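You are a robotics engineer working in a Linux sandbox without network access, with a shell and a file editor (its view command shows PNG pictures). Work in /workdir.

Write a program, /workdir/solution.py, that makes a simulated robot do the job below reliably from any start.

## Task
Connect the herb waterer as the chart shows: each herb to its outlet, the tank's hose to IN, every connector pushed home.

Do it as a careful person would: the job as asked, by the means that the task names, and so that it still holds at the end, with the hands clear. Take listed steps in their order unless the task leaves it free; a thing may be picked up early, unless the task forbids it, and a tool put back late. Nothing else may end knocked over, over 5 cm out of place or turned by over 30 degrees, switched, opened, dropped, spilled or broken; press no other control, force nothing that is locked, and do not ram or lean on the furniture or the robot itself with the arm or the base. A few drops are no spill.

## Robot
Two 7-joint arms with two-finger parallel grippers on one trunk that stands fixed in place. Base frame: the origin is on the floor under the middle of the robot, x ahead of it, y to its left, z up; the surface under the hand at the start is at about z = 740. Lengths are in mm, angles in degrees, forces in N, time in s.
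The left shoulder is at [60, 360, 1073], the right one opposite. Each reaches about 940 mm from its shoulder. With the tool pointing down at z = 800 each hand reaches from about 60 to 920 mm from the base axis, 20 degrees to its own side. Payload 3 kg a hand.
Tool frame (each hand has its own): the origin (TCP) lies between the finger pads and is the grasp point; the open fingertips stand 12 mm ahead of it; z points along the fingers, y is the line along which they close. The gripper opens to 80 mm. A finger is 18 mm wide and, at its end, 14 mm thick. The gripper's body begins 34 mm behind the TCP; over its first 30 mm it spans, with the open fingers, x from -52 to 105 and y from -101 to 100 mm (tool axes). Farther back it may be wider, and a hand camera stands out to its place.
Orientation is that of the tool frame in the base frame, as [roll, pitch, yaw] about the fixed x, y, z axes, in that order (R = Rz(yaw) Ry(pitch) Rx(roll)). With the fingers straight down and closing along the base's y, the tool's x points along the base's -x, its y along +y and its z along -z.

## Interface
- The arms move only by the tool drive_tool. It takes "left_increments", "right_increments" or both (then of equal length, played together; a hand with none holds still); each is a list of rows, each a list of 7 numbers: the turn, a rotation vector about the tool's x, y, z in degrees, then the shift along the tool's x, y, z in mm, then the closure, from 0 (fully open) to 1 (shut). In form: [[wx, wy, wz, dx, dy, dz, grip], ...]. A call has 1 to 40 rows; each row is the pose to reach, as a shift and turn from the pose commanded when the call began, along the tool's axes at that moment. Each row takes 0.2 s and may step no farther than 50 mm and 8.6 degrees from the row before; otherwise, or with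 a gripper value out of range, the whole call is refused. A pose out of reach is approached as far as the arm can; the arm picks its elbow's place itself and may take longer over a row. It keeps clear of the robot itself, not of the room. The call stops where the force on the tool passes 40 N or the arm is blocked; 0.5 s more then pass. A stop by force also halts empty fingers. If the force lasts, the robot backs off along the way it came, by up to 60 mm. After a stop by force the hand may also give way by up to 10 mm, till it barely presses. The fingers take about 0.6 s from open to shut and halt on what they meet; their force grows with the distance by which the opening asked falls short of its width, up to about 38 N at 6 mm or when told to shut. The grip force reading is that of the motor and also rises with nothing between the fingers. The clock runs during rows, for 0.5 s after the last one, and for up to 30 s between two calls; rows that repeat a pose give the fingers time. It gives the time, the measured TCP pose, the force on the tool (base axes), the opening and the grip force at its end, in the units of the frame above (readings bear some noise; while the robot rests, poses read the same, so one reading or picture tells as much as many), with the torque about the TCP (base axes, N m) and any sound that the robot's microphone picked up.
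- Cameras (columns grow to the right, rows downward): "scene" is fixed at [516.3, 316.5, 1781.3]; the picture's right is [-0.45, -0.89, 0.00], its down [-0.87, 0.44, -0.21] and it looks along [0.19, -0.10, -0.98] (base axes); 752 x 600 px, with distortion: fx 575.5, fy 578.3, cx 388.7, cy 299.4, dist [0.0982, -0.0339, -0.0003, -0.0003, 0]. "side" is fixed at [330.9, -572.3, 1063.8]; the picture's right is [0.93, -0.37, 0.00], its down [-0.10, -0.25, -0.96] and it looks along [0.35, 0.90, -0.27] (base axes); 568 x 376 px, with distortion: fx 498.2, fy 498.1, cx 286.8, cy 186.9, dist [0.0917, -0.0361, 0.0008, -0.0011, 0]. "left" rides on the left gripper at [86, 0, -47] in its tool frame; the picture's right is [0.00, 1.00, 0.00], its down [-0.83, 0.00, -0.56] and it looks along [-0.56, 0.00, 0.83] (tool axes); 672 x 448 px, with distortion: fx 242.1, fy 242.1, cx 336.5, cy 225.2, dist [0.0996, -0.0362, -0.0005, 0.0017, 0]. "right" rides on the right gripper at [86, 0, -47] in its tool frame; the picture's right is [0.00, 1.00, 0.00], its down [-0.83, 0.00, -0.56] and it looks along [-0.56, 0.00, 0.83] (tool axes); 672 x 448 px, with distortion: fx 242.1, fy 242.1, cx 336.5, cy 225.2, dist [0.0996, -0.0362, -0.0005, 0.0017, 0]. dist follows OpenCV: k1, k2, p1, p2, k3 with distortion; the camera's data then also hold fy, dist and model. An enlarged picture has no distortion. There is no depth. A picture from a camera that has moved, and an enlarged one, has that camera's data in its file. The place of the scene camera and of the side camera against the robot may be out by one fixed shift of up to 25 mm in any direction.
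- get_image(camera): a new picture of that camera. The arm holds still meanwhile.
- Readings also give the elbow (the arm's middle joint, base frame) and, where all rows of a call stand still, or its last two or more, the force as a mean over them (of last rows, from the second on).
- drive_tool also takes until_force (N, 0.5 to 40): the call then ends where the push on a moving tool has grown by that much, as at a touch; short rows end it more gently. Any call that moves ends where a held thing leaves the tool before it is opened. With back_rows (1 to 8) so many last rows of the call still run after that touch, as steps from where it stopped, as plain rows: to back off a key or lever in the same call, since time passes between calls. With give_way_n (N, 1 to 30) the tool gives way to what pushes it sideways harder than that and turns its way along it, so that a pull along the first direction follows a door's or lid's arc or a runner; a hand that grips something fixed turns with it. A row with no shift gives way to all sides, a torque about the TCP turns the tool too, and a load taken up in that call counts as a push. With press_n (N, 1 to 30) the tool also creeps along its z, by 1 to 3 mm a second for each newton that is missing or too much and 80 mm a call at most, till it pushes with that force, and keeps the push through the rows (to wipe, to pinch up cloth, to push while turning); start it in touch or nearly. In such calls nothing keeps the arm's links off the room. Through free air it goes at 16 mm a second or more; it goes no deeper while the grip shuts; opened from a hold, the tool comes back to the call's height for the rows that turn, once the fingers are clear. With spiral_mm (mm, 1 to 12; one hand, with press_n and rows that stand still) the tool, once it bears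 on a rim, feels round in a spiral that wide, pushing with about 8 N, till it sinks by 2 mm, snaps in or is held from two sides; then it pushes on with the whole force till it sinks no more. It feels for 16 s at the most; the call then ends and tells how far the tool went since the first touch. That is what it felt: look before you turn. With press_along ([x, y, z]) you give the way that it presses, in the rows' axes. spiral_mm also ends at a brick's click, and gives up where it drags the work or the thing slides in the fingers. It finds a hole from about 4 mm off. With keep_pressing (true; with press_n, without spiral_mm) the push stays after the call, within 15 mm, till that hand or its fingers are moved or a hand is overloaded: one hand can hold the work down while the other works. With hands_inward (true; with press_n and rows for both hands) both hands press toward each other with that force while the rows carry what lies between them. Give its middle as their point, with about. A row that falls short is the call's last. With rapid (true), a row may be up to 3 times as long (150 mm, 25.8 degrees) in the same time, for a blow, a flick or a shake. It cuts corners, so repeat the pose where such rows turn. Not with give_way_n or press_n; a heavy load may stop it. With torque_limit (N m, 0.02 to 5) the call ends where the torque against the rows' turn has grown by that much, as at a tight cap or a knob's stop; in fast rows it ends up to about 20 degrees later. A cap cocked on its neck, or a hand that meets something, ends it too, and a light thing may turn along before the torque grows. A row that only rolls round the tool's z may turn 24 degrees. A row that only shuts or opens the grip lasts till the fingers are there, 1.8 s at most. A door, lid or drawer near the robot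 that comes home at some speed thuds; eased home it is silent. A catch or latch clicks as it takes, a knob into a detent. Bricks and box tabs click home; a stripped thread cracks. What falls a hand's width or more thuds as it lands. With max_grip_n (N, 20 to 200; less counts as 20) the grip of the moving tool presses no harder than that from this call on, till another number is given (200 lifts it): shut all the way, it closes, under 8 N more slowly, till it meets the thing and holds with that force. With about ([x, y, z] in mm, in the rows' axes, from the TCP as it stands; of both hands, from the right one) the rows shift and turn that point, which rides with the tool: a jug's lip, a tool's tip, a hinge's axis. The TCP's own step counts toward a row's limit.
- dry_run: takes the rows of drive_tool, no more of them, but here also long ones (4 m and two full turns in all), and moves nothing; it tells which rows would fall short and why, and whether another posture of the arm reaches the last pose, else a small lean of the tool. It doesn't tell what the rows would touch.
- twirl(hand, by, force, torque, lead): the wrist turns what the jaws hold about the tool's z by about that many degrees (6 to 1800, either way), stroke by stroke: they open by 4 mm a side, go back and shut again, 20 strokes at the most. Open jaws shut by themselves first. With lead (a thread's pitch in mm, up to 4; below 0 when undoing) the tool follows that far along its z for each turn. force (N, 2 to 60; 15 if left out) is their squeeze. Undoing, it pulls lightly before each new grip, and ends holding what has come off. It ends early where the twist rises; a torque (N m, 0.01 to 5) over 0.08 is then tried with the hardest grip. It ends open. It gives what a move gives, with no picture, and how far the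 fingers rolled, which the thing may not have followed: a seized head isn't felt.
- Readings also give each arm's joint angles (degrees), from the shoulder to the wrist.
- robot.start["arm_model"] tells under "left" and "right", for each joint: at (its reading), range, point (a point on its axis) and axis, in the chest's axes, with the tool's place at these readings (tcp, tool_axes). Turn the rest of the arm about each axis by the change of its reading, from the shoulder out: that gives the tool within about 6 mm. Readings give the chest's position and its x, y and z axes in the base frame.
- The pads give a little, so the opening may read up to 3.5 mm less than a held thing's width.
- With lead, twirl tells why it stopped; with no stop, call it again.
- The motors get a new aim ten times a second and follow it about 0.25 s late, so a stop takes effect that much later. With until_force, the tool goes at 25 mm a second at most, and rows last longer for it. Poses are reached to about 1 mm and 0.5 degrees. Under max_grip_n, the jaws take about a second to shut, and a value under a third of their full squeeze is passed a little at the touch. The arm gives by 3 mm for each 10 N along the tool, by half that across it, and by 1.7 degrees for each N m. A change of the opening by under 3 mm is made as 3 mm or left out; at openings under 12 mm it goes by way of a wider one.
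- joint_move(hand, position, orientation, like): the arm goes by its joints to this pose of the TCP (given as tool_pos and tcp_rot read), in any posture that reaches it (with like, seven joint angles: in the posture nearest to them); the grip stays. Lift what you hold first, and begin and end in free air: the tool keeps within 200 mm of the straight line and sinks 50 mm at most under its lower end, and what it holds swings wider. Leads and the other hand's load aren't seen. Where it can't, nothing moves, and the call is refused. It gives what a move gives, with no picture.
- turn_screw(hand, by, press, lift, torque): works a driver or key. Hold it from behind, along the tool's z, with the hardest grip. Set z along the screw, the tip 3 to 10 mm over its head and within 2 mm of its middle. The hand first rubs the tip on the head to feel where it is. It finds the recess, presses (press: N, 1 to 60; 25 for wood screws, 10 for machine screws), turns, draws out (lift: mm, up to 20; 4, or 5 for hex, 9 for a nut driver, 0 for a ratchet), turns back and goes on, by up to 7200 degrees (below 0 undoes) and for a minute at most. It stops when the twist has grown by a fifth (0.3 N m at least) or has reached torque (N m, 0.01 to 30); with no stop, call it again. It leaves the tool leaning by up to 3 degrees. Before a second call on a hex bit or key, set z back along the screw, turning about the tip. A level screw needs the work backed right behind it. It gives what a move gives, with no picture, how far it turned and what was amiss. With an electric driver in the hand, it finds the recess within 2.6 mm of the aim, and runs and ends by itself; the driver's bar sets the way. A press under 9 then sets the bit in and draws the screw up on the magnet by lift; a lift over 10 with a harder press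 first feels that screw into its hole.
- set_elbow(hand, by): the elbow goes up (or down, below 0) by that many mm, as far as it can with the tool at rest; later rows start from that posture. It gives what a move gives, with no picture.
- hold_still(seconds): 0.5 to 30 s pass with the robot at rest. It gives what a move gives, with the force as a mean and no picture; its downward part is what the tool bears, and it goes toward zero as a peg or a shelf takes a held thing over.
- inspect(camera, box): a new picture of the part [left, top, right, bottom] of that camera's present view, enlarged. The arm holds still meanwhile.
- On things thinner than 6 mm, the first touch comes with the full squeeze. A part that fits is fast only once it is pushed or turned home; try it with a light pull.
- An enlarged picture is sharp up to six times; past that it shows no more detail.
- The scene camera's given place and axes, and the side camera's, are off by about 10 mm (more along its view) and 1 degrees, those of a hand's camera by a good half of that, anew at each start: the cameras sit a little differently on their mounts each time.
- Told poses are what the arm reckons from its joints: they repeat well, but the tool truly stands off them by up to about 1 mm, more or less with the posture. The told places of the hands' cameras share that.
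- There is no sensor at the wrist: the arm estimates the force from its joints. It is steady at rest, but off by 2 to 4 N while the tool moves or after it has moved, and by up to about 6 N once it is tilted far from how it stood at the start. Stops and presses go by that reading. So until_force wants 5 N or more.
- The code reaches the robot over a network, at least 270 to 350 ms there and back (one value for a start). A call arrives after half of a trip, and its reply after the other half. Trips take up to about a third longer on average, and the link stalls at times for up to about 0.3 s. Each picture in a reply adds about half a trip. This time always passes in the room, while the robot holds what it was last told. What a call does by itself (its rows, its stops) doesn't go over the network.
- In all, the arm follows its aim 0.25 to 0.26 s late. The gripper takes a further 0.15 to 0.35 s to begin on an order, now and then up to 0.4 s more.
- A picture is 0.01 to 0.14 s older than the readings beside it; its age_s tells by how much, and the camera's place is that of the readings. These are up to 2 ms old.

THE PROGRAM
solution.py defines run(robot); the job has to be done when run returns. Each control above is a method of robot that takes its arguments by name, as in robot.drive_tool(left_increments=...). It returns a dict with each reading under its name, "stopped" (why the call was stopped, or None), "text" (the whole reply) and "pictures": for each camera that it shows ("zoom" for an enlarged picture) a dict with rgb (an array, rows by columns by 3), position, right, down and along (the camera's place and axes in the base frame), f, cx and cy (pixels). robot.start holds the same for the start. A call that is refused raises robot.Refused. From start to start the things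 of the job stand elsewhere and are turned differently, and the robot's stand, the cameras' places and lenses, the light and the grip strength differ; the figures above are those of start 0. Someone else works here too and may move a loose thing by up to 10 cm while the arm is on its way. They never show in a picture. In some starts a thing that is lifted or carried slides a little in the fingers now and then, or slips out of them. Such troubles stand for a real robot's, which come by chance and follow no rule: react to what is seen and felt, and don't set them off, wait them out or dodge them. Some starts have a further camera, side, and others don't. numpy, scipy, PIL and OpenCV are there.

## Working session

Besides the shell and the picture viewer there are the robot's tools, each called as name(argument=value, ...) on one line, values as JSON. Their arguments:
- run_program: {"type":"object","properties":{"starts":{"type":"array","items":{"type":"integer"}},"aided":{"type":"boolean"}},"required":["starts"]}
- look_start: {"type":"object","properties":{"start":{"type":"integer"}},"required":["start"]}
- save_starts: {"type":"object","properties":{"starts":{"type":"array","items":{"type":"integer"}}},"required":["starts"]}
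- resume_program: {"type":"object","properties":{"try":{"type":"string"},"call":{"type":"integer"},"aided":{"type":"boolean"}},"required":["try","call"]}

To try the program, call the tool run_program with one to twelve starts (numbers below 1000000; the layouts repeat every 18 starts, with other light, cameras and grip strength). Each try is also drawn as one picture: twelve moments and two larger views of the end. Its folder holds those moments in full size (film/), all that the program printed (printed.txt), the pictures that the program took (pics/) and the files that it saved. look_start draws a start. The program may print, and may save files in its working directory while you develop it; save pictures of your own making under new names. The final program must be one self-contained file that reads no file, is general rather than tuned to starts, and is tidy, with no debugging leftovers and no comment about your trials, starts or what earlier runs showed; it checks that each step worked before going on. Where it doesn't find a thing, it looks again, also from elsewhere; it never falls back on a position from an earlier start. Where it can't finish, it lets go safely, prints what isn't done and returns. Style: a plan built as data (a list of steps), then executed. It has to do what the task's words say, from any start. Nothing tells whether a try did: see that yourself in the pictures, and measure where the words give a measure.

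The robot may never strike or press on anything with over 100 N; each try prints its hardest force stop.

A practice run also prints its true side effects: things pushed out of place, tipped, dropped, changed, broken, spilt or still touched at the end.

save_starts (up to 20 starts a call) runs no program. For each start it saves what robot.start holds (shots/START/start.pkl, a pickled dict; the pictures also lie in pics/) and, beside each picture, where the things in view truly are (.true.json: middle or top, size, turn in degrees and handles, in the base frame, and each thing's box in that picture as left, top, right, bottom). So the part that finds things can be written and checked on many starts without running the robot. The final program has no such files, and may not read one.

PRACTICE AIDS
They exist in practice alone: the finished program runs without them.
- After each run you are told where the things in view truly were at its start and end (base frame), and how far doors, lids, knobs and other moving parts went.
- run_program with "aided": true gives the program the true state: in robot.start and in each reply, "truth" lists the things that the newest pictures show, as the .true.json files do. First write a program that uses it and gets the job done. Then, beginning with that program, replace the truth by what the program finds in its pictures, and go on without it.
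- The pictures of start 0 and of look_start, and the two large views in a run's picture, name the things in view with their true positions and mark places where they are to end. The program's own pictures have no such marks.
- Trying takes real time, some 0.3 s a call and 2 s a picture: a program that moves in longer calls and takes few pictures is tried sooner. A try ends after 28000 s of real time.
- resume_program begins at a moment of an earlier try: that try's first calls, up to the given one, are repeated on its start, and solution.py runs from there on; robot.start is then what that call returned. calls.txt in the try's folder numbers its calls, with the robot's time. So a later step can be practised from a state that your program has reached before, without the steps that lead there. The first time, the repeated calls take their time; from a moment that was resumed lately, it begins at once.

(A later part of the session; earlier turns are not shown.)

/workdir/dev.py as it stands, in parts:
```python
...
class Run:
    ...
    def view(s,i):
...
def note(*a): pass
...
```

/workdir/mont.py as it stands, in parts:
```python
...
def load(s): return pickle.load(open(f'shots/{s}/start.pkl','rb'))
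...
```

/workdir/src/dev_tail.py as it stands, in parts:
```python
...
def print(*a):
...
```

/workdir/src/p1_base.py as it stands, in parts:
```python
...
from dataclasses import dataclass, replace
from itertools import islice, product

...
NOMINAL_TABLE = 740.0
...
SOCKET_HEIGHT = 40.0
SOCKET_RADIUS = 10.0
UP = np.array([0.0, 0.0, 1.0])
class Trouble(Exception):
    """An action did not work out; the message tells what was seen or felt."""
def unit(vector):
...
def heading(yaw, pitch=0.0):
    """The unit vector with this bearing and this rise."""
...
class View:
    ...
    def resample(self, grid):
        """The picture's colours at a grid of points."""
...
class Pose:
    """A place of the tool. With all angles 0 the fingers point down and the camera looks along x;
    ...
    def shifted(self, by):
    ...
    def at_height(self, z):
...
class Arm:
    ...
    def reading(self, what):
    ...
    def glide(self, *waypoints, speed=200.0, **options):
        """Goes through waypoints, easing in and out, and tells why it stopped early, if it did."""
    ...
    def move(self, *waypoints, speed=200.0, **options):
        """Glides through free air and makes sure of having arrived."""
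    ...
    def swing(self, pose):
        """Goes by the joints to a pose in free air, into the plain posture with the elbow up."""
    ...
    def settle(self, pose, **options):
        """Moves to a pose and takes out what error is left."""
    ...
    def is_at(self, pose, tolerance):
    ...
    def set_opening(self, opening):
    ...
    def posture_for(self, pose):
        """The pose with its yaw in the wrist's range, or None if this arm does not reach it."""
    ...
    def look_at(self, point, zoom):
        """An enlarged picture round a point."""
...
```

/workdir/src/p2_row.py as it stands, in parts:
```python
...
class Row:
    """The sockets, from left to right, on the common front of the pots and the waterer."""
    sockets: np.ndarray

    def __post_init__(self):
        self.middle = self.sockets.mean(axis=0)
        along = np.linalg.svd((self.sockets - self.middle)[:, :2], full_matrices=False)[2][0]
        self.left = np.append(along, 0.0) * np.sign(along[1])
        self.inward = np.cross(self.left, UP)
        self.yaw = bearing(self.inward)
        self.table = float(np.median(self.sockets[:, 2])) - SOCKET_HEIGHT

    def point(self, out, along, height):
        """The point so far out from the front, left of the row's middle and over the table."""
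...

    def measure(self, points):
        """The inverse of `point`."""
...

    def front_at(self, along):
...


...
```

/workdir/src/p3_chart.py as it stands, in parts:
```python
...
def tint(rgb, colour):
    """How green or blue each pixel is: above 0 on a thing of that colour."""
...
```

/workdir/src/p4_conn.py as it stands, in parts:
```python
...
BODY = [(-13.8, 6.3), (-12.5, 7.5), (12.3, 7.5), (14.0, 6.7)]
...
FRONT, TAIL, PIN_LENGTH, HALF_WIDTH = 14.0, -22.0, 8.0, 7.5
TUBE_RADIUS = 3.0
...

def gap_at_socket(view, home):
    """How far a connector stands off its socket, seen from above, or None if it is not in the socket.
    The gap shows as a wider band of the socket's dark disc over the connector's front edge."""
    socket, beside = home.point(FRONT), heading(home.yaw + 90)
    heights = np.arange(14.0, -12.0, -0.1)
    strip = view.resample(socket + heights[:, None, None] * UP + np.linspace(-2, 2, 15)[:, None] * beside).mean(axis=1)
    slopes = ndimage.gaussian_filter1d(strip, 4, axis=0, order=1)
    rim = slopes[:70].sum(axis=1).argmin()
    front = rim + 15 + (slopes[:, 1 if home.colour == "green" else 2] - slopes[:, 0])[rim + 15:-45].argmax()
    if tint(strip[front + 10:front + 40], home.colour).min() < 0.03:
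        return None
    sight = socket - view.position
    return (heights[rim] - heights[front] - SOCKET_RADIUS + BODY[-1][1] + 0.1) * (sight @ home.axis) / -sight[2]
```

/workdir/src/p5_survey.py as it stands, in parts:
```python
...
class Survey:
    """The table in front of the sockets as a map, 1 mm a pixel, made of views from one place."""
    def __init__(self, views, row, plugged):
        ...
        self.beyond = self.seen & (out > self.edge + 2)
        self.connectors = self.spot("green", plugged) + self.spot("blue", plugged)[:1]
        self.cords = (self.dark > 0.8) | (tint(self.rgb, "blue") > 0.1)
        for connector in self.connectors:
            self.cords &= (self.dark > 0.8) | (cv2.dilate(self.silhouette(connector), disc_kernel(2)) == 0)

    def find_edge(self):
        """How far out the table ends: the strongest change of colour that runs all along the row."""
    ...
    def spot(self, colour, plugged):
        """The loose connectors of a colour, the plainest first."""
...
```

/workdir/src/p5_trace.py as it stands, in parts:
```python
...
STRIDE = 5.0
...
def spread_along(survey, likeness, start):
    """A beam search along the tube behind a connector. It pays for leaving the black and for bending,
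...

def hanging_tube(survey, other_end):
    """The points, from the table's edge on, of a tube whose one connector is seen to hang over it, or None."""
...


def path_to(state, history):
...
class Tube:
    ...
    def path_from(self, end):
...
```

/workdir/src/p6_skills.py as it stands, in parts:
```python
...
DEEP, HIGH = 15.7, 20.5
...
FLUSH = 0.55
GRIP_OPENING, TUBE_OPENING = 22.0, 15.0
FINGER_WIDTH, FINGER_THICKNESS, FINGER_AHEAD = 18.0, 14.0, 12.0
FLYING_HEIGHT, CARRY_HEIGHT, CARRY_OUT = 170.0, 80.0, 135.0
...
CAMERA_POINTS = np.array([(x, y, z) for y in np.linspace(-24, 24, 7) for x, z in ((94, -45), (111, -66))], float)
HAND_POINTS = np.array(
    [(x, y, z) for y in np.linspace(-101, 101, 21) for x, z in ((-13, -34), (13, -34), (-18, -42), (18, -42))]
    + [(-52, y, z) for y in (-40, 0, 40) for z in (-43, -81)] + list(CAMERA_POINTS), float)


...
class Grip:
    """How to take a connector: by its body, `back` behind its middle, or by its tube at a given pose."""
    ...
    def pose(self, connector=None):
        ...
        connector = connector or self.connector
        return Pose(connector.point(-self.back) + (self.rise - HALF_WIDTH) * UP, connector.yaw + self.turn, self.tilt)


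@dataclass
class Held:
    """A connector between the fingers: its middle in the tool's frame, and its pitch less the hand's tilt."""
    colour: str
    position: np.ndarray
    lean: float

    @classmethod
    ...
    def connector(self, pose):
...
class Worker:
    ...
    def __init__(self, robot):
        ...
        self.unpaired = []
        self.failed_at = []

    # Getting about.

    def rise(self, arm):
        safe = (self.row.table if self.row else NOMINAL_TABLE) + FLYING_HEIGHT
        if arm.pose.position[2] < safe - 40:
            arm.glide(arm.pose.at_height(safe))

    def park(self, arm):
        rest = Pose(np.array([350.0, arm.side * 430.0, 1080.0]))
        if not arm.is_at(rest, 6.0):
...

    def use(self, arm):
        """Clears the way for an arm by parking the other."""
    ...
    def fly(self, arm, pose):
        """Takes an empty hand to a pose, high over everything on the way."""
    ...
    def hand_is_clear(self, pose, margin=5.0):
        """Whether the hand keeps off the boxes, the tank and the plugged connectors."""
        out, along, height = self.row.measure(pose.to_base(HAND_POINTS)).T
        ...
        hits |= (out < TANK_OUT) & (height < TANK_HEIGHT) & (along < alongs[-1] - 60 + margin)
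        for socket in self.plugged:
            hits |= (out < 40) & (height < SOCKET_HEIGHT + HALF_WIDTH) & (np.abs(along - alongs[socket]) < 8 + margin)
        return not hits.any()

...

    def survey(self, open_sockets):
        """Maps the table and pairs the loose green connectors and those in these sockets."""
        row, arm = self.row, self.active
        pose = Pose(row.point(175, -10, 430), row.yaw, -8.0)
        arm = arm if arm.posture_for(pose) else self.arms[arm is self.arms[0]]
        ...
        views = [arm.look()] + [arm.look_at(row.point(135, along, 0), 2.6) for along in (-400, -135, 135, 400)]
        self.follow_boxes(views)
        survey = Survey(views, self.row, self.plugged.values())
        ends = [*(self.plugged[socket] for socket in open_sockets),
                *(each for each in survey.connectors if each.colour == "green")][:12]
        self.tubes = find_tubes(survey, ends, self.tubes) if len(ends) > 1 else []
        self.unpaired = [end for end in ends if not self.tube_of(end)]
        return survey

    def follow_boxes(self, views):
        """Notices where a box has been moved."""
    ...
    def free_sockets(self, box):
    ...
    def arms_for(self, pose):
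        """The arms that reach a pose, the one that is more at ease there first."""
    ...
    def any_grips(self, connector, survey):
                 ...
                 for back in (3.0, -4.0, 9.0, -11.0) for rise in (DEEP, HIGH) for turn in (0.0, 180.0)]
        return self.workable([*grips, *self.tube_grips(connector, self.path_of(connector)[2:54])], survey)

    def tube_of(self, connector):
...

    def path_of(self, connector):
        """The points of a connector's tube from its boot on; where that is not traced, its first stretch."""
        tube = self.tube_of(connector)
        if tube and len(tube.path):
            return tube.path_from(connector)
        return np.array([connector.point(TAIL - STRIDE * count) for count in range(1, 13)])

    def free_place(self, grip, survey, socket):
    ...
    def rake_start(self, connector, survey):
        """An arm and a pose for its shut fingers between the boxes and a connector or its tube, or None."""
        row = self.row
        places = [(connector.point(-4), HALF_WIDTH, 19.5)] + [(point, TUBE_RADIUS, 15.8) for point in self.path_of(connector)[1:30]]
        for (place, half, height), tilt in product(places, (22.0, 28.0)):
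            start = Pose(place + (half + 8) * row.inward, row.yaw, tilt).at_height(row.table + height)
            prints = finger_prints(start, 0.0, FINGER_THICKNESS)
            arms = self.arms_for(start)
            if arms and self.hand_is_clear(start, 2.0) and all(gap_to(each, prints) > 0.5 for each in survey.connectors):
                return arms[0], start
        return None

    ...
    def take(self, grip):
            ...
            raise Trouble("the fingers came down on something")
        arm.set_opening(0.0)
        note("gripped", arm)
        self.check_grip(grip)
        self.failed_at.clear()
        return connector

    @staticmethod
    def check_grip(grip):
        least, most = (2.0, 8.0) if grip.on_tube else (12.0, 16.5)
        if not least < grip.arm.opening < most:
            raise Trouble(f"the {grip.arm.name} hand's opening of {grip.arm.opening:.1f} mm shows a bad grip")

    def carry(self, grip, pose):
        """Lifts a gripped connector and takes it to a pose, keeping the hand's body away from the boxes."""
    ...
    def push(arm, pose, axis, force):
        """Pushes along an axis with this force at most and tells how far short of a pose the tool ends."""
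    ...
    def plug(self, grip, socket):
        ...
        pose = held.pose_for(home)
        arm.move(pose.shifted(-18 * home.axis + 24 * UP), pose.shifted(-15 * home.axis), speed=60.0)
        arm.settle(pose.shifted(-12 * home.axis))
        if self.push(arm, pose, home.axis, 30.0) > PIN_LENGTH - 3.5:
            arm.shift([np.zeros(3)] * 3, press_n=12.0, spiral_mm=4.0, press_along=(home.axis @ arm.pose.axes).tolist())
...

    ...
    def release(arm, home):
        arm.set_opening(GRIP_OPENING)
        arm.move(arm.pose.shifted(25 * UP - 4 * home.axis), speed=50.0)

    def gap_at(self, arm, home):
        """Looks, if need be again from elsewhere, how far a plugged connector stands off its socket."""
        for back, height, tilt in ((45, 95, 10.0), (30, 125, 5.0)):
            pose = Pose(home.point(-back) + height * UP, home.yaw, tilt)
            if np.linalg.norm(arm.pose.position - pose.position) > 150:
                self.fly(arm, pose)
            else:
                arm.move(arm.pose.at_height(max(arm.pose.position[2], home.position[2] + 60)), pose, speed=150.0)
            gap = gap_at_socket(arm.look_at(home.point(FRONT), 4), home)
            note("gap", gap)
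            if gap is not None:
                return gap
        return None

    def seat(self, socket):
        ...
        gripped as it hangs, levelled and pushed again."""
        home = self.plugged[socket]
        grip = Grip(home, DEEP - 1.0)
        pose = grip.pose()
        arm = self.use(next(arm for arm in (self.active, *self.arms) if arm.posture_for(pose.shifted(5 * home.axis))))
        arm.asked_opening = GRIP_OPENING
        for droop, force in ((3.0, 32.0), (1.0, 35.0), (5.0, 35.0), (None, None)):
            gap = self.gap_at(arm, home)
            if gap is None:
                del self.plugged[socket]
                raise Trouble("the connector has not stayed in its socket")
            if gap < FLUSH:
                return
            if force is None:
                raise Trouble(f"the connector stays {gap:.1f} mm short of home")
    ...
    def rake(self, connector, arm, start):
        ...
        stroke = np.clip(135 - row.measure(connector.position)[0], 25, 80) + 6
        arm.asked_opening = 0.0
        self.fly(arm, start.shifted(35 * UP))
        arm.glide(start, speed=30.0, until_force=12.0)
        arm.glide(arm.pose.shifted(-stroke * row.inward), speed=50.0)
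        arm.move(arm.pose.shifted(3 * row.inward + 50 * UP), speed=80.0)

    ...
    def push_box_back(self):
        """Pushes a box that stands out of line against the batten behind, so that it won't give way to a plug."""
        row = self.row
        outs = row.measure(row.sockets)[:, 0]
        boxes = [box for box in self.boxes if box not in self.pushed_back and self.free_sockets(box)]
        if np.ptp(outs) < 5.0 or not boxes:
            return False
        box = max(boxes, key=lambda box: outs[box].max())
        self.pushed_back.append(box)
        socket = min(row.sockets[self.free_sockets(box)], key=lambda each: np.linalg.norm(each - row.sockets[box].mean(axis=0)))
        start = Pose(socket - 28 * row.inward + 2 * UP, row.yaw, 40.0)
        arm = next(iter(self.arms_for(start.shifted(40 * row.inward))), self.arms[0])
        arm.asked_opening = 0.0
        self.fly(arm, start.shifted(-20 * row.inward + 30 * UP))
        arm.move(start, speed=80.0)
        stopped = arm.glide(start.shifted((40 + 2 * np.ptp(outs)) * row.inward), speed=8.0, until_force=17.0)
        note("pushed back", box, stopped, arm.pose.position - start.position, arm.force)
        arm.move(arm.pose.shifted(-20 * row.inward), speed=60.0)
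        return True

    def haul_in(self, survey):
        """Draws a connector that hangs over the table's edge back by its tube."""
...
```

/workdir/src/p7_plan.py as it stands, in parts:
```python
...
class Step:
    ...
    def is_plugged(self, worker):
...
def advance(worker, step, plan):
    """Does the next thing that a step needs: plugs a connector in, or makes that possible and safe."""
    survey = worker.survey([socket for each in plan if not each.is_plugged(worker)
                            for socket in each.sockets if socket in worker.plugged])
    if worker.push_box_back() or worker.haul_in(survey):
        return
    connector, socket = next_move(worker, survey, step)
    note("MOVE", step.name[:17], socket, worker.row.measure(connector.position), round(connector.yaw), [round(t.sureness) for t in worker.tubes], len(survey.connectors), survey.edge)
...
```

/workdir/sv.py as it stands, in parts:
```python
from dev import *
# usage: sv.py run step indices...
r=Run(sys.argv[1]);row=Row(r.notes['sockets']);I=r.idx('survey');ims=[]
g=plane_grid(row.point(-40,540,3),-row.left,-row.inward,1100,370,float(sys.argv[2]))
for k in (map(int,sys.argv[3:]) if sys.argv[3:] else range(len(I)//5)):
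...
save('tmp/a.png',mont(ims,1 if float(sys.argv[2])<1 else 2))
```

```bash
cd /workdir && cp -r src tmp/src_021 && python - <<'EOF'
def sub(p, old, new, count=1):
    s=open(p).read()
    assert old in s, (p, old[:60])
    open(p,'w').write(s.replace(old,new,count))

sub('src/p1_base.py','from itertools import islice, product','from itertools import combinations, islice, product')
sub('src/p2_row.py','''    """The sockets, from left to right, on the common front of the pots and the waterer."""
    sockets: np.ndarray

    def __post_init__(self):
        self.middle = self.sockets.mean(axis=0)
        along = np.linalg.svd((self.sockets - self.middle)[:, :2], full_matrices=False)[2][0]
        self.left = np.append(along, 0.0) * np.sign(along[1])
        self.inward = np.cross(self.left, UP)
''','''    """The sockets, from left to right, and the line of the front. A batten behind the pots and the
    waterer keeps them from standing behind that line, but they may stand out from it."""
    sockets: np.ndarray

    def __post_init__(self):
        behind = min(((self.sockets - a) @ unit(np.cross(a - b, UP)) for a, b in combinations(self.sockets, 2)),
                     key=lambda behind: np.abs(behind).sum() + 10 * np.maximum(behind - 1.5, 0).sum())
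        in_line = self.sockets[np.abs(behind) < 2.5]
        along = np.linalg.svd((in_line - in_line.mean(axis=0))[:, :2], full_matrices=False)[2][0]
        self.left = np.append(along, 0.0) * np.sign(along[1])
        self.inward = np.cross(self.left, UP)
        self.middle = in_line.mean(axis=0) + (self.sockets.mean(axis=0) - in_line.mean(axis=0)) @ self.left * self.left
''')

sub('src/p5_survey.py','''        self.connectors = self.spot("green", plugged) + self.spot("blue", plugged)[:1]
        self.cords = (self.dark > 0.8) | (tint(self.rgb, "blue") > 0.1)
''','''        self.connectors = self.spot("green", plugged)
        if all(connector.colour != "blue" for connector in plugged):
            self.connectors += self.spot("blue", plugged)[:1]
        self.blue = tint(self.rgb, "blue") > 0.1
        self.cords = (self.dark > 0.8) | self.blue
''')

sub('src/p5_trace.py','''def hanging_tube(''','''def first_stretch(survey, connector):
    """The points of the tube or hose behind a connector, as far as can be told without its other end."""
    likeness = survey.middles if connector.colour == "green" else cv2.blur(survey.blue.astype(np.float32), (5, 5))
    return path_to(0, next(islice(spread_along(survey, likeness, connector), 44, None))[-1])


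def hanging_tube(''')

p='src/p6_skills.py'
sub(p,'''    + [(-52, y, z) for y in (-40, 0, 40) for z in (-43, -81)] + list(CAMERA_POINTS), float)''',
'''    + [(-52, y, z) for y in (-40, 0, 40) for z in (-43, -81)] + list(CAMERA_POINTS)
    + [(x, y, FINGER_AHEAD) for y in np.linspace(-24, 24, 5) for x in (-9, 9)], float)''')
sub(p,'''        self.failed_at = []

''','''        self.failed_at = []
        self.raked_at = []

''')
sub(p,'''        safe = (self.row.table if self.row else NOMINAL_TABLE) + FLYING_HEIGHT
        if arm.pose.position[2] < safe - 40:
            arm.glide(arm.pose.at_height(safe))
''','''        """Raises a hand to where the arm can swing; a wrist at its limit gets there by way of backing off."""
        safe = (self.row.table if self.row else NOMINAL_TABLE) + FLYING_HEIGHT
        if arm.pose.position[2] < safe - 40:
            arm.glide(arm.pose.at_height(safe))
        if arm.pose.position[2] < safe - 20 and self.row and "out of reach" in arm.link.readings["text"]:
            _, along, height = self.row.measure(arm.pose.position)
            arm.glide(replace(arm.pose, position=self.row.point(CARRY_OUT, along, height)))
            note("backed off", arm)
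            arm.swing(Pose(self.row.point(200, along, 330), self.row.yaw))
''')
sub(p,'''        """Whether the hand keeps off the boxes, the tank and the plugged connectors."""''','''        """Whether the hand keeps off the boxes, the tank, and the plugged connectors with their raised tubes."""''')
sub(p,'''        for socket in self.plugged:
            hits |= (out < 40) & (height < SOCKET_HEIGHT + HALF_WIDTH) & (np.abs(along - alongs[socket]) < 8 + margin)
''','''        low = (out < 70) & (height < np.interp(out, [40, 70], [SOCKET_HEIGHT + HALF_WIDTH, 25.0]))
        for socket in self.plugged:
            hits |= low & (np.abs(along - alongs[socket]) < 8 + margin)
''')
sub(p,'''    def survey(self, open_sockets):
        """Maps the table and pairs the loose green connectors and those in these sockets."""
        row, arm = self.row, self.active
''','''    def overlook(self):
        """Views of the whole table from above; they also tell where the boxes stand now."""
        row, arm = self.row, self.active
''')
sub(p,'''        self.follow_boxes(views)
        survey = Survey(''','''        self.follow_boxes(views)
        return views

    def survey(self, views, open_sockets):
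        """Maps the table and pairs the loose green connectors and those in these sockets."""
        survey = Survey(''')
sub(p,'self.path_of(connector)[2:54]','self.path_of(connector, survey)[2:54]')
sub(p,'''    def path_of(self, connector):
        """The points of a connector's tube from its boot on; where that is not traced, its first stretch."""
        tube = self.tube_of(connector)
        if tube and len(tube.path):
            return tube.path_from(connector)
        return np.array([connector.point(TAIL - STRIDE * count) for count in range(1, 13)])
''','''    def path_of(self, connector, survey):
        """The points of a connector's tube from its boot on."""
        tube = self.tube_of(connector)
        return tube.path_from(connector) if tube and len(tube.path) else first_stretch(survey, connector)
''')
sub(p,'''        """An arm and a pose for its shut fingers between the boxes and a connector or its tube, or None."""
        row = self.row
        places = [(connector.point(-4), HALF_WIDTH, 19.5)] + [(point, TUBE_RADIUS, 15.8) for point in self.path_of(connector)[1:30]]
        for (place, half, height), tilt in product(places, (22.0, 28.0)):
''','''        """An arm and a pose for its shut fingers between the boxes and a connector or its tube, or None.
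        Where raking has not moved the connector, it is tried once more, farther along the tube."""
        row = self.row
        tried = [start for place, start in self.raked_at if np.linalg.norm(place - connector.position) < 8]
        places = [(connector.point(-4), HALF_WIDTH, 19.5),
                  *((point, TUBE_RADIUS, 15.8) for point in self.path_of(connector, survey)[1:44])]
        places = [place for place in places if all(np.linalg.norm(place[0] - start) > 45 for start in tried)]
        for (place, half, height), tilt in product(places if len(tried) < 2 else [], (22.0, 28.0)):
''')
sub(p,'''        arm.move(pose.shifted(-18 * home.axis + 24 * UP), pose.shifted(-15 * home.axis), speed=60.0)
        arm.settle(pose.shifted(-12 * home.axis))
''','''        arm.glide(pose.shifted(-18 * home.axis + 24 * UP), pose.shifted(-15 * home.axis), speed=60.0)
        if np.linalg.norm(arm.force) > 12.0:
            arm.glide(pose.shifted(-40 * home.axis + 40 * UP), speed=60.0)
            raise Trouble("something is in the hand's way before the socket")
        arm.settle(pose.shifted(-12 * home.axis))
''')
sub(p,'''        arm.move(arm.pose.shifted(25 * UP - 4 * home.axis), speed=50.0)
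''','''        arm.glide(arm.pose.shifted(25 * UP - 4 * home.axis), speed=50.0)
''')
sub(p,'''        """Looks, if need be again from elsewhere, how far a plugged connector stands off its socket."""
''','''        """Looks, if need be again from elsewhere, how far a plugged connector stands off its socket,
        and where that socket is now."""
''')
sub(p,'''            if np.linalg.norm(arm.pose.position - pose.position) > 150:
                self.fly(arm, pose)
            else:
                arm.move(arm.pose.at_height(max(arm.pose.position[2], home.position[2] + 60)), pose, speed=150.0)
            gap = gap_at_socket(arm.look_at(home.point(FRONT), 4), home)
            note("gap", gap)
            if gap is not None:
                return gap
        return None
''','''            if np.linalg.norm(arm.pose.position - pose.position) < 150:
                arm.glide(arm.pose.at_height(max(arm.pose.position[2], home.position[2] + 60)), pose, speed=150.0)
            if not arm.is_at(pose, 6.0):
                self.fly(arm, pose)
            found = gap_at_socket(arm.look_at(home.point(FRONT), 4), home)
            note("gap", found and found[0], found and found[1] - home.point(FRONT))
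            if found:
                return found
        return None, None
''')
sub(p,'''        home = self.plugged[socket]
        grip = Grip(home, DEEP - 1.0)
        pose = grip.pose()
        arm = self.use(next(arm for arm in (self.active, *self.arms) if arm.posture_for(pose.shifted(5 * home.axis))))
        arm.asked_opening = GRIP_OPENING
        for droop, force in ((3.0, 32.0), (1.0, 35.0), (5.0, 35.0), (None, None)):
            gap = self.gap_at(arm, home)
''','''        home = self.plugged[socket]
        grip = Grip(home, DEEP - 1.0)
        grip.arm = arm = self.use(next((arm for arm in (self.active, *self.arms)
                                        if arm.posture_for(grip.pose().shifted(5 * home.axis))), self.active))
        arm.asked_opening = GRIP_OPENING
        for droop, force in ((3.0, 32.0), (1.0, 35.0), (5.0, 35.0), (None, None)):
            gap, place = self.gap_at(arm, home)
''')
sub(p,'''            if gap < FLUSH:
                return
''','''            if np.linalg.norm(place - home.point(FRONT)) > 2.0:
                home.position = place - FRONT * home.axis
            if gap < FLUSH:
                return
''')
sub(p,'''            arm.set_opening(0.0)
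            note("regrip", arm)
            arm.glide(pose.shifted((0.5 - gap) * home.axis))
            note("level", arm, arm.reading("moment"))
            self.push(arm, pose, home.axis, force)
            self.release(arm, home)
''','''            arm.set_opening(0.0)
            note("regrip", arm)
            if grip.holds():
                arm.glide(grip.pose().shifted((0.5 - gap) * home.axis))
                self.push(arm, grip.pose(), home.axis, force)
            self.release(arm, home)
''')
sub(p,'''    @staticmethod
    def check_grip(grip):
        least, most = (2.0, 8.0) if grip.on_tube else (12.0, 16.5)
        if not least < grip.arm.opening < most:
            raise Trouble(f"the {grip.arm.name} hand's opening of {grip.arm.opening:.1f} mm shows a bad grip")

''','')
s=open(p).read().replace('self.check_grip(grip)','grip.check()'); open(p,'w').write(s)
sub(p,'''        return Pose(connector.point(-self.back) + (self.rise - HALF_WIDTH) * UP, connector.yaw + self.turn, self.tilt)
''','''        return Pose(connector.point(-self.back) + (self.rise - HALF_WIDTH) * UP, connector.yaw + self.turn, self.tilt)

    def holds(self):
        least, most = (2.0, 8.0) if self.on_tube else (12.0, 16.5)
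        return least < self.arm.opening < most

    def check(self):
        if not self.holds():
            raise Trouble(f"the {self.arm.name} hand's opening of {self.arm.opening:.1f} mm shows a bad grip")
''')
sub(p,'''        arm.asked_opening = 0.0
        self.fly(arm, start.shifted(35 * UP))
        arm.glide(start, speed=30.0, until_force=12.0)
        arm.glide(arm.pose.shifted(-stroke * row.inward), speed=50.0)
''','''        self.raked_at.append((connector.position, start.position))
        arm.asked_opening = 0.0
        self.fly(arm, start.shifted(45 * UP))
        if arm.glide(start, speed=30.0, until_force=10.0) and arm.pose.position[2] > start.position[2] + 8.0:
            raise Trouble("the fingers came down on something")
        arm.glide(arm.pose.shifted(-stroke * row.inward), speed=50.0)
''')
sub(p,'''            self.failed_at.clear()
            raise Trouble("there is no room''','''            self.failed_at, self.raked_at = [], []
            raise Trouble("there is no room''')
a=open(p).read(); i=a.index('        outs = row.measure(row.sockets)[:, 0]\n        boxes ='); j=a.index('    def haul_in')
a=a[:i]+'''        outs = row.measure(row.sockets)[:, 0]
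        for box in self.boxes:
            if outs[box].max() > 4.0 and box not in self.pushed_back and self.free_sockets(box):
                self.pushed_back.append(box)
                middle = row.sockets[box].mean(axis=0)
                socket = min(self.free_sockets(box), key=lambda each: np.linalg.norm(row.sockets[each] - middle))
                touch = Pose(row.sockets[socket] - 14 * row.inward + 4 * UP, row.yaw, 33.0)
                arm = next(iter(self.arms_for(touch.shifted(40 * row.inward))), self.arms[0])
                arm.asked_opening = 0.0
                self.fly(arm, replace(touch, tilt=20.0).shifted(-25 * row.inward + 40 * UP))
                arm.glide(touch.shifted(-10 * row.inward), speed=80.0)
                note("push back", box, outs[box], arm)
                self.push(arm, touch.shifted(outs[socket] * row.inward), row.inward, 29.0)
                arm.glide(replace(arm.pose, tilt=25.0).shifted(-20 * row.inward + 10 * UP), speed=60.0)
                return True
        return False

'''+a[j:]
open(p,'w').write(a)

p='src/p7_plan.py'
sub(p,'''    survey = worker.survey([socket for each in plan if not each.is_plugged(worker)
                            for socket in each.sockets if socket in worker.plugged])
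    if worker.push_box_back() or worker.haul_in(survey):
        return
''','''    views = worker.overlook()
    if worker.push_box_back():
        return
    survey = worker.survey(views, [socket for each in plan if not each.is_plugged(worker)
                                   for socket in each.sockets if socket in worker.plugged])
    if worker.haul_in(survey):
        return
''')

p='src/p4_conn.py'
a=open(p).read(); i=a.index('def gap_at_socket')
a=a[:i]+'''def gap_at_socket(view, home):
    """How far a connector stands off its socket, seen from above, and where that socket is; None if it
    is not in the socket. The gap shows as a wider band of the socket's dark disc over its front edge."""
    socket, beside = home.point(FRONT), heading(home.yaw + 90)
    heights, asides = np.arange(40.0, -40.0, -0.1), np.arange(-20.0, 20.0, 0.25)
    patch = view.resample(socket + heights[:, None, None] * UP + asides[:, None] * beside)
    _, parts = cv2.connectedComponents((tint(cv2.blur(patch, (5, 11)), home.colour) > 0.03).astype(np.uint8))
    sizes = np.bincount(parts[250:650, 50:110].ravel(), minlength=2)[1:]
    if sizes.max() < 2000:
        return None
    body = parts == sizes.argmax() + 1
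    top = np.flatnonzero(body.sum(axis=1) > 16)[0]
    middle = int(np.clip(np.nonzero(body[top:top + 70])[1].mean(), 8, len(asides) - 9))
    strip = patch[:, middle - 8:middle + 9].mean(axis=1)
    slopes = ndimage.gaussian_filter1d(strip, 4, axis=0, order=1)
    first = max(top - 15, 20)
    front = first + (slopes[:, 1 if home.colour == "green" else 2] - slopes[:, 0])[first:first + 35].argmax()
    first = max(front - 150, 0)
    darkest = first + strip[first:front - 8].max(axis=1).argmin()
    rim = first + slopes[first:darkest + 1].sum(axis=1).argmin()
    if strip[darkest].max() > 0.55 * strip[max(rim - 12, 0)].max():
        return None
    sight = socket + heights[rim] * UP + asides[middle] * beside - view.position
    place = view.position + sight * (socket[2] + SOCKET_RADIUS - view.position[2]) / sight[2] - SOCKET_RADIUS * UP
    sight = place - view.position
    band = (heights[rim] - heights[front]) * (sight @ home.axis) / ((socket - view.position) @ home.axis)
    return (band - SOCKET_RADIUS + BODY[-1][1] + 0.1) * (sight @ home.axis) / -sight[2], place
'''
open(p,'w').write(a)
EOF
sed -i "s/        return path_to(0, next/        return path_to(0, next/" src/p5_trace.py; grep -n "survey'" dev.py sv.py; sh build.sh
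```

```text
dev.py:36:        if G and G[-1][-1]==i-1 and not (tag=='survey' and len(G[-1])==5): G[-1].append(i)
sv.py:3:r=Run(sys.argv[1]);row=Row(r.notes['sockets']);I=r.idx('survey');ims=[]
```

```bash
cd /workdir && python - <<'EOF'
def sub(p, old, new, count=1):
    s=open(p).read()
    assert old in s, (p, old[:60])
    open(p,'w').write(s.replace(old,new,count))
p='src/p6_skills.py'
s=open(p).read(); i=s.index('        """Raises a hand to where'); j=s.index('        safe = (self.row.table if'); s=s[:i]+s[j:]
i=s.index('        if arm.pose.position[2] < safe - 20 and self.row'); j=s.index('\n    def park'); s=s[:i]+s[j:]
open(p,'w').write(s)
sub(p,'''            if not arm.is_at(pose, 6.0):
                self.fly(arm, pose)
            found''','''            if not arm.is_at(pose, 6.0):
                self.park(arm)
                self.fly(arm, pose)
            found''')
sub('dev.py',"tag=='survey'","tag=='overlook'"); sub('sv.py',"'survey'","'overlook'")
EOF
cat > kin.py <<'EOF'
import pickle,numpy as np
from scipy.spatial.transform import Rotation as R
M=pickle.load(open('/workdir/shots/0/start.pkl','rb'))['arm_model']
def fk(q,h='left'):
    m=M[h]; Rm=np.eye(3); t=np.zeros(3); pts=[]
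    for a,p,ax,qq in zip(m['at'],m['point'],m['axis'],q):
        r=R.from_rotvec(np.array(ax)*np.radians(qq-a)).as_matrix(); p=np.array(p)
        pts.append(Rm@p+t+[0,0,1073]); t=t+Rm@(p-r@p); Rm=Rm@r
    return Rm@m['tcp']+t+[0,0,1073], Rm@np.array(m['tool_axes']).T, np.array(pts)
if __name__=='__main__':
    np.set_printoptions(precision=0,suppress=True,linewidth=200)
    from dev import HAND_POINTS
    np.set_printoptions(precision=0)
    rest=[-14.5,-47.7,.8,158.5,.7,69,-14.3]
    for q in ([14.4,38.5,6.5,90.6,162.4,-33,-148.5],[-137.6,-43.6,122.5,114.2,-100.1,-33.6,118.3]):
        for f in np.linspace(0,1,11):
            p,A,_=fk(np.array(q)*(1-f)+f*np.array(rest)); H=p+HAND_POINTS@A.T
            over=H[H[:,0]>680]
            print(round(f,1),p,'min z',H[:,2].min().round(),'lowest over boxes',over[:,2].min().round() if len(over) else None)
EOF
python kin.py
cat >> src/dev_tail.py <<'EOF'
EOF
python - <<'EOF'
old=open('/workdir/tmp/src_021/p4_conn.py').read(); old=old[old.index('def gap_at_socket'):].replace('def gap_at_socket','def _old_gap')
open('/workdir/tmp/oldgap.py','w').write('\n'+old+'''
_new_gap = gap_at_socket
def gap_at_socket(view, home):
    o = _old_gap(view, home)
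    try: n = _new_gap(view, home)
    except Exception as e: n = None; note('newgap error', e)
    note('oldgap', o, 'new', n and n[0], n and n[1] - home.point(FRONT), 'home', home.position.tolist(), home.yaw)
    return (o, home.point(FRONT)) if o is not None and -0.6 < o < 5.5 else n
''')
EOF
cat src/p*.py src/dev_tail.py tmp/oldgap.py > solution.py; python -m pyflakes solution.py
```

```text
0.0 [637. 201. 872.] min z 857.0 lowest over boxes None
0.1 [686. 259. 934.] min z 918.0 lowest over boxes 919.0
0.2 [ 717.  302. 1005.] min z 967.0 lowest over boxes 990.0
0.3 [ 728.  327. 1073.] min z 1018.0 lowest over boxes 1057.0
0.4 [ 717.  338. 1129.] min z 1065.0 lowest over boxes 1113.0
0.5 [ 686.  340. 1165.] min z 1102.0 lowest over boxes 1148.0
0.6 [ 639.  340. 1178.] min z 1126.0 lowest over boxes None
0.7 [ 579.  345. 1169.] min z 1134.0 lowest over boxes None
0.8 [ 509.  361. 1144.] min z 1124.0 lowest over boxes None
0.9 [ 432.  390. 1112.] min z 1094.0 lowest over boxes None
1.0 [ 350.  430. 1081.] min z 1069.0 lowest over boxes None
0.0 [639. 344. 867.] min z 852.0 lowest over boxes None
0.1 [671. 365. 917.] min z 890.0 lowest over boxes 907.0
0.2 [689. 386. 990.] min z 943.0 lowest over boxes 966.0
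0.3 [ 686.  406. 1075.] min z 1011.0 lowest over boxes 1021.0
0.4 [ 658.  427. 1156.] min z 1082.0 lowest over boxes 1109.0
0.5 [ 609.  452. 1217.] min z 1140.0 lowest over boxes None
0.6 [ 549.  477. 1245.] min z 1176.0 lowest over boxes None
0.7 [ 490.  497. 1236.] min z 1184.0 lowest over boxes None
0.8 [ 437.  501. 1195.] min z 1163.0 lowest over boxes None
0.9 [ 393.  479. 1137.] min z 1117.0 lowest over boxes None
1.0 [ 350.  430. 1081.] min z 1069.0 lowest over boxes None
python3.13: No module named pyflakes
```

```bash
cd /workdir && ls && wc -l src/*.py && cat build.sh && cat tmp/oldgap.py | head -80
```

```text
build.sh
dev.py
ex.py
ex0.py
exh.py
exlib.py
geo.py
kin.py
lg.py
mm.py
mont.py
pics
runs
shots
solution.py
src
start0
sv.py
t1.py
t2.py
tj.py
tmp
   21 src/dev_head.py
   84 src/dev_tail.py
  346 src/p1_base.py
  171 src/p2_row.py
   96 src/p3_chart.py
  142 src/p4_conn.py
  109 src/p5_survey.py
  149 src/p5_trace.py
  576 src/p6_skills.py
  132 src/p7_plan.py
 1826 total
cd /workdir; cat src/p*.py src/dev_tail.py > solution.py; python -c "import ast;ast.parse(open('solution.py').read())"; python -m pyflakes solution.py 2>/dev/null

def _old_gap(view, home):
    """How far a connector stands off its socket, seen from above, or None if it is not in the socket.
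    The gap shows as a wider band of the socket's dark disc over the connector's front edge."""
    socket, beside = home.point(FRONT), heading(home.yaw + 90)
    heights = np.arange(14.0, -12.0, -0.1)
    strip = view.resample(socket + heights[:, None, None] * UP + np.linspace(-2, 2, 15)[:, None] * beside).mean(axis=1)
    slopes = ndimage.gaussian_filter1d(strip, 4, axis=0, order=1)
    rim = slopes[:70].sum(axis=1).argmin()
    front = rim + 15 + (slopes[:, 1 if home.colour == "green" else 2] - slopes[:, 0])[rim + 15:-45].argmax()
    if tint(strip[front + 10:front + 40], home.colour).min() < 0.03:
        return None
    sight = socket - view.position
    return (heights[rim] - heights[front] - SOCKET_RADIUS + BODY[-1][1] + 0.1) * (sight @ home.axis) / -sight[2]

_new_gap = gap_at_socket
def gap_at_socket(view, home):
    o = _old_gap(view, home)
    try: n = _new_gap(view, home)
    except Exception as e: n = None; note('newgap error', e)
    note('oldgap', o, 'new', n and n[0], n and n[1] - home.point(FRONT), 'home', home.position.tolist(), home.yaw)
    return (o, home.point(FRONT)) if o is not None and -0.6 < o < 5.5 else n
```

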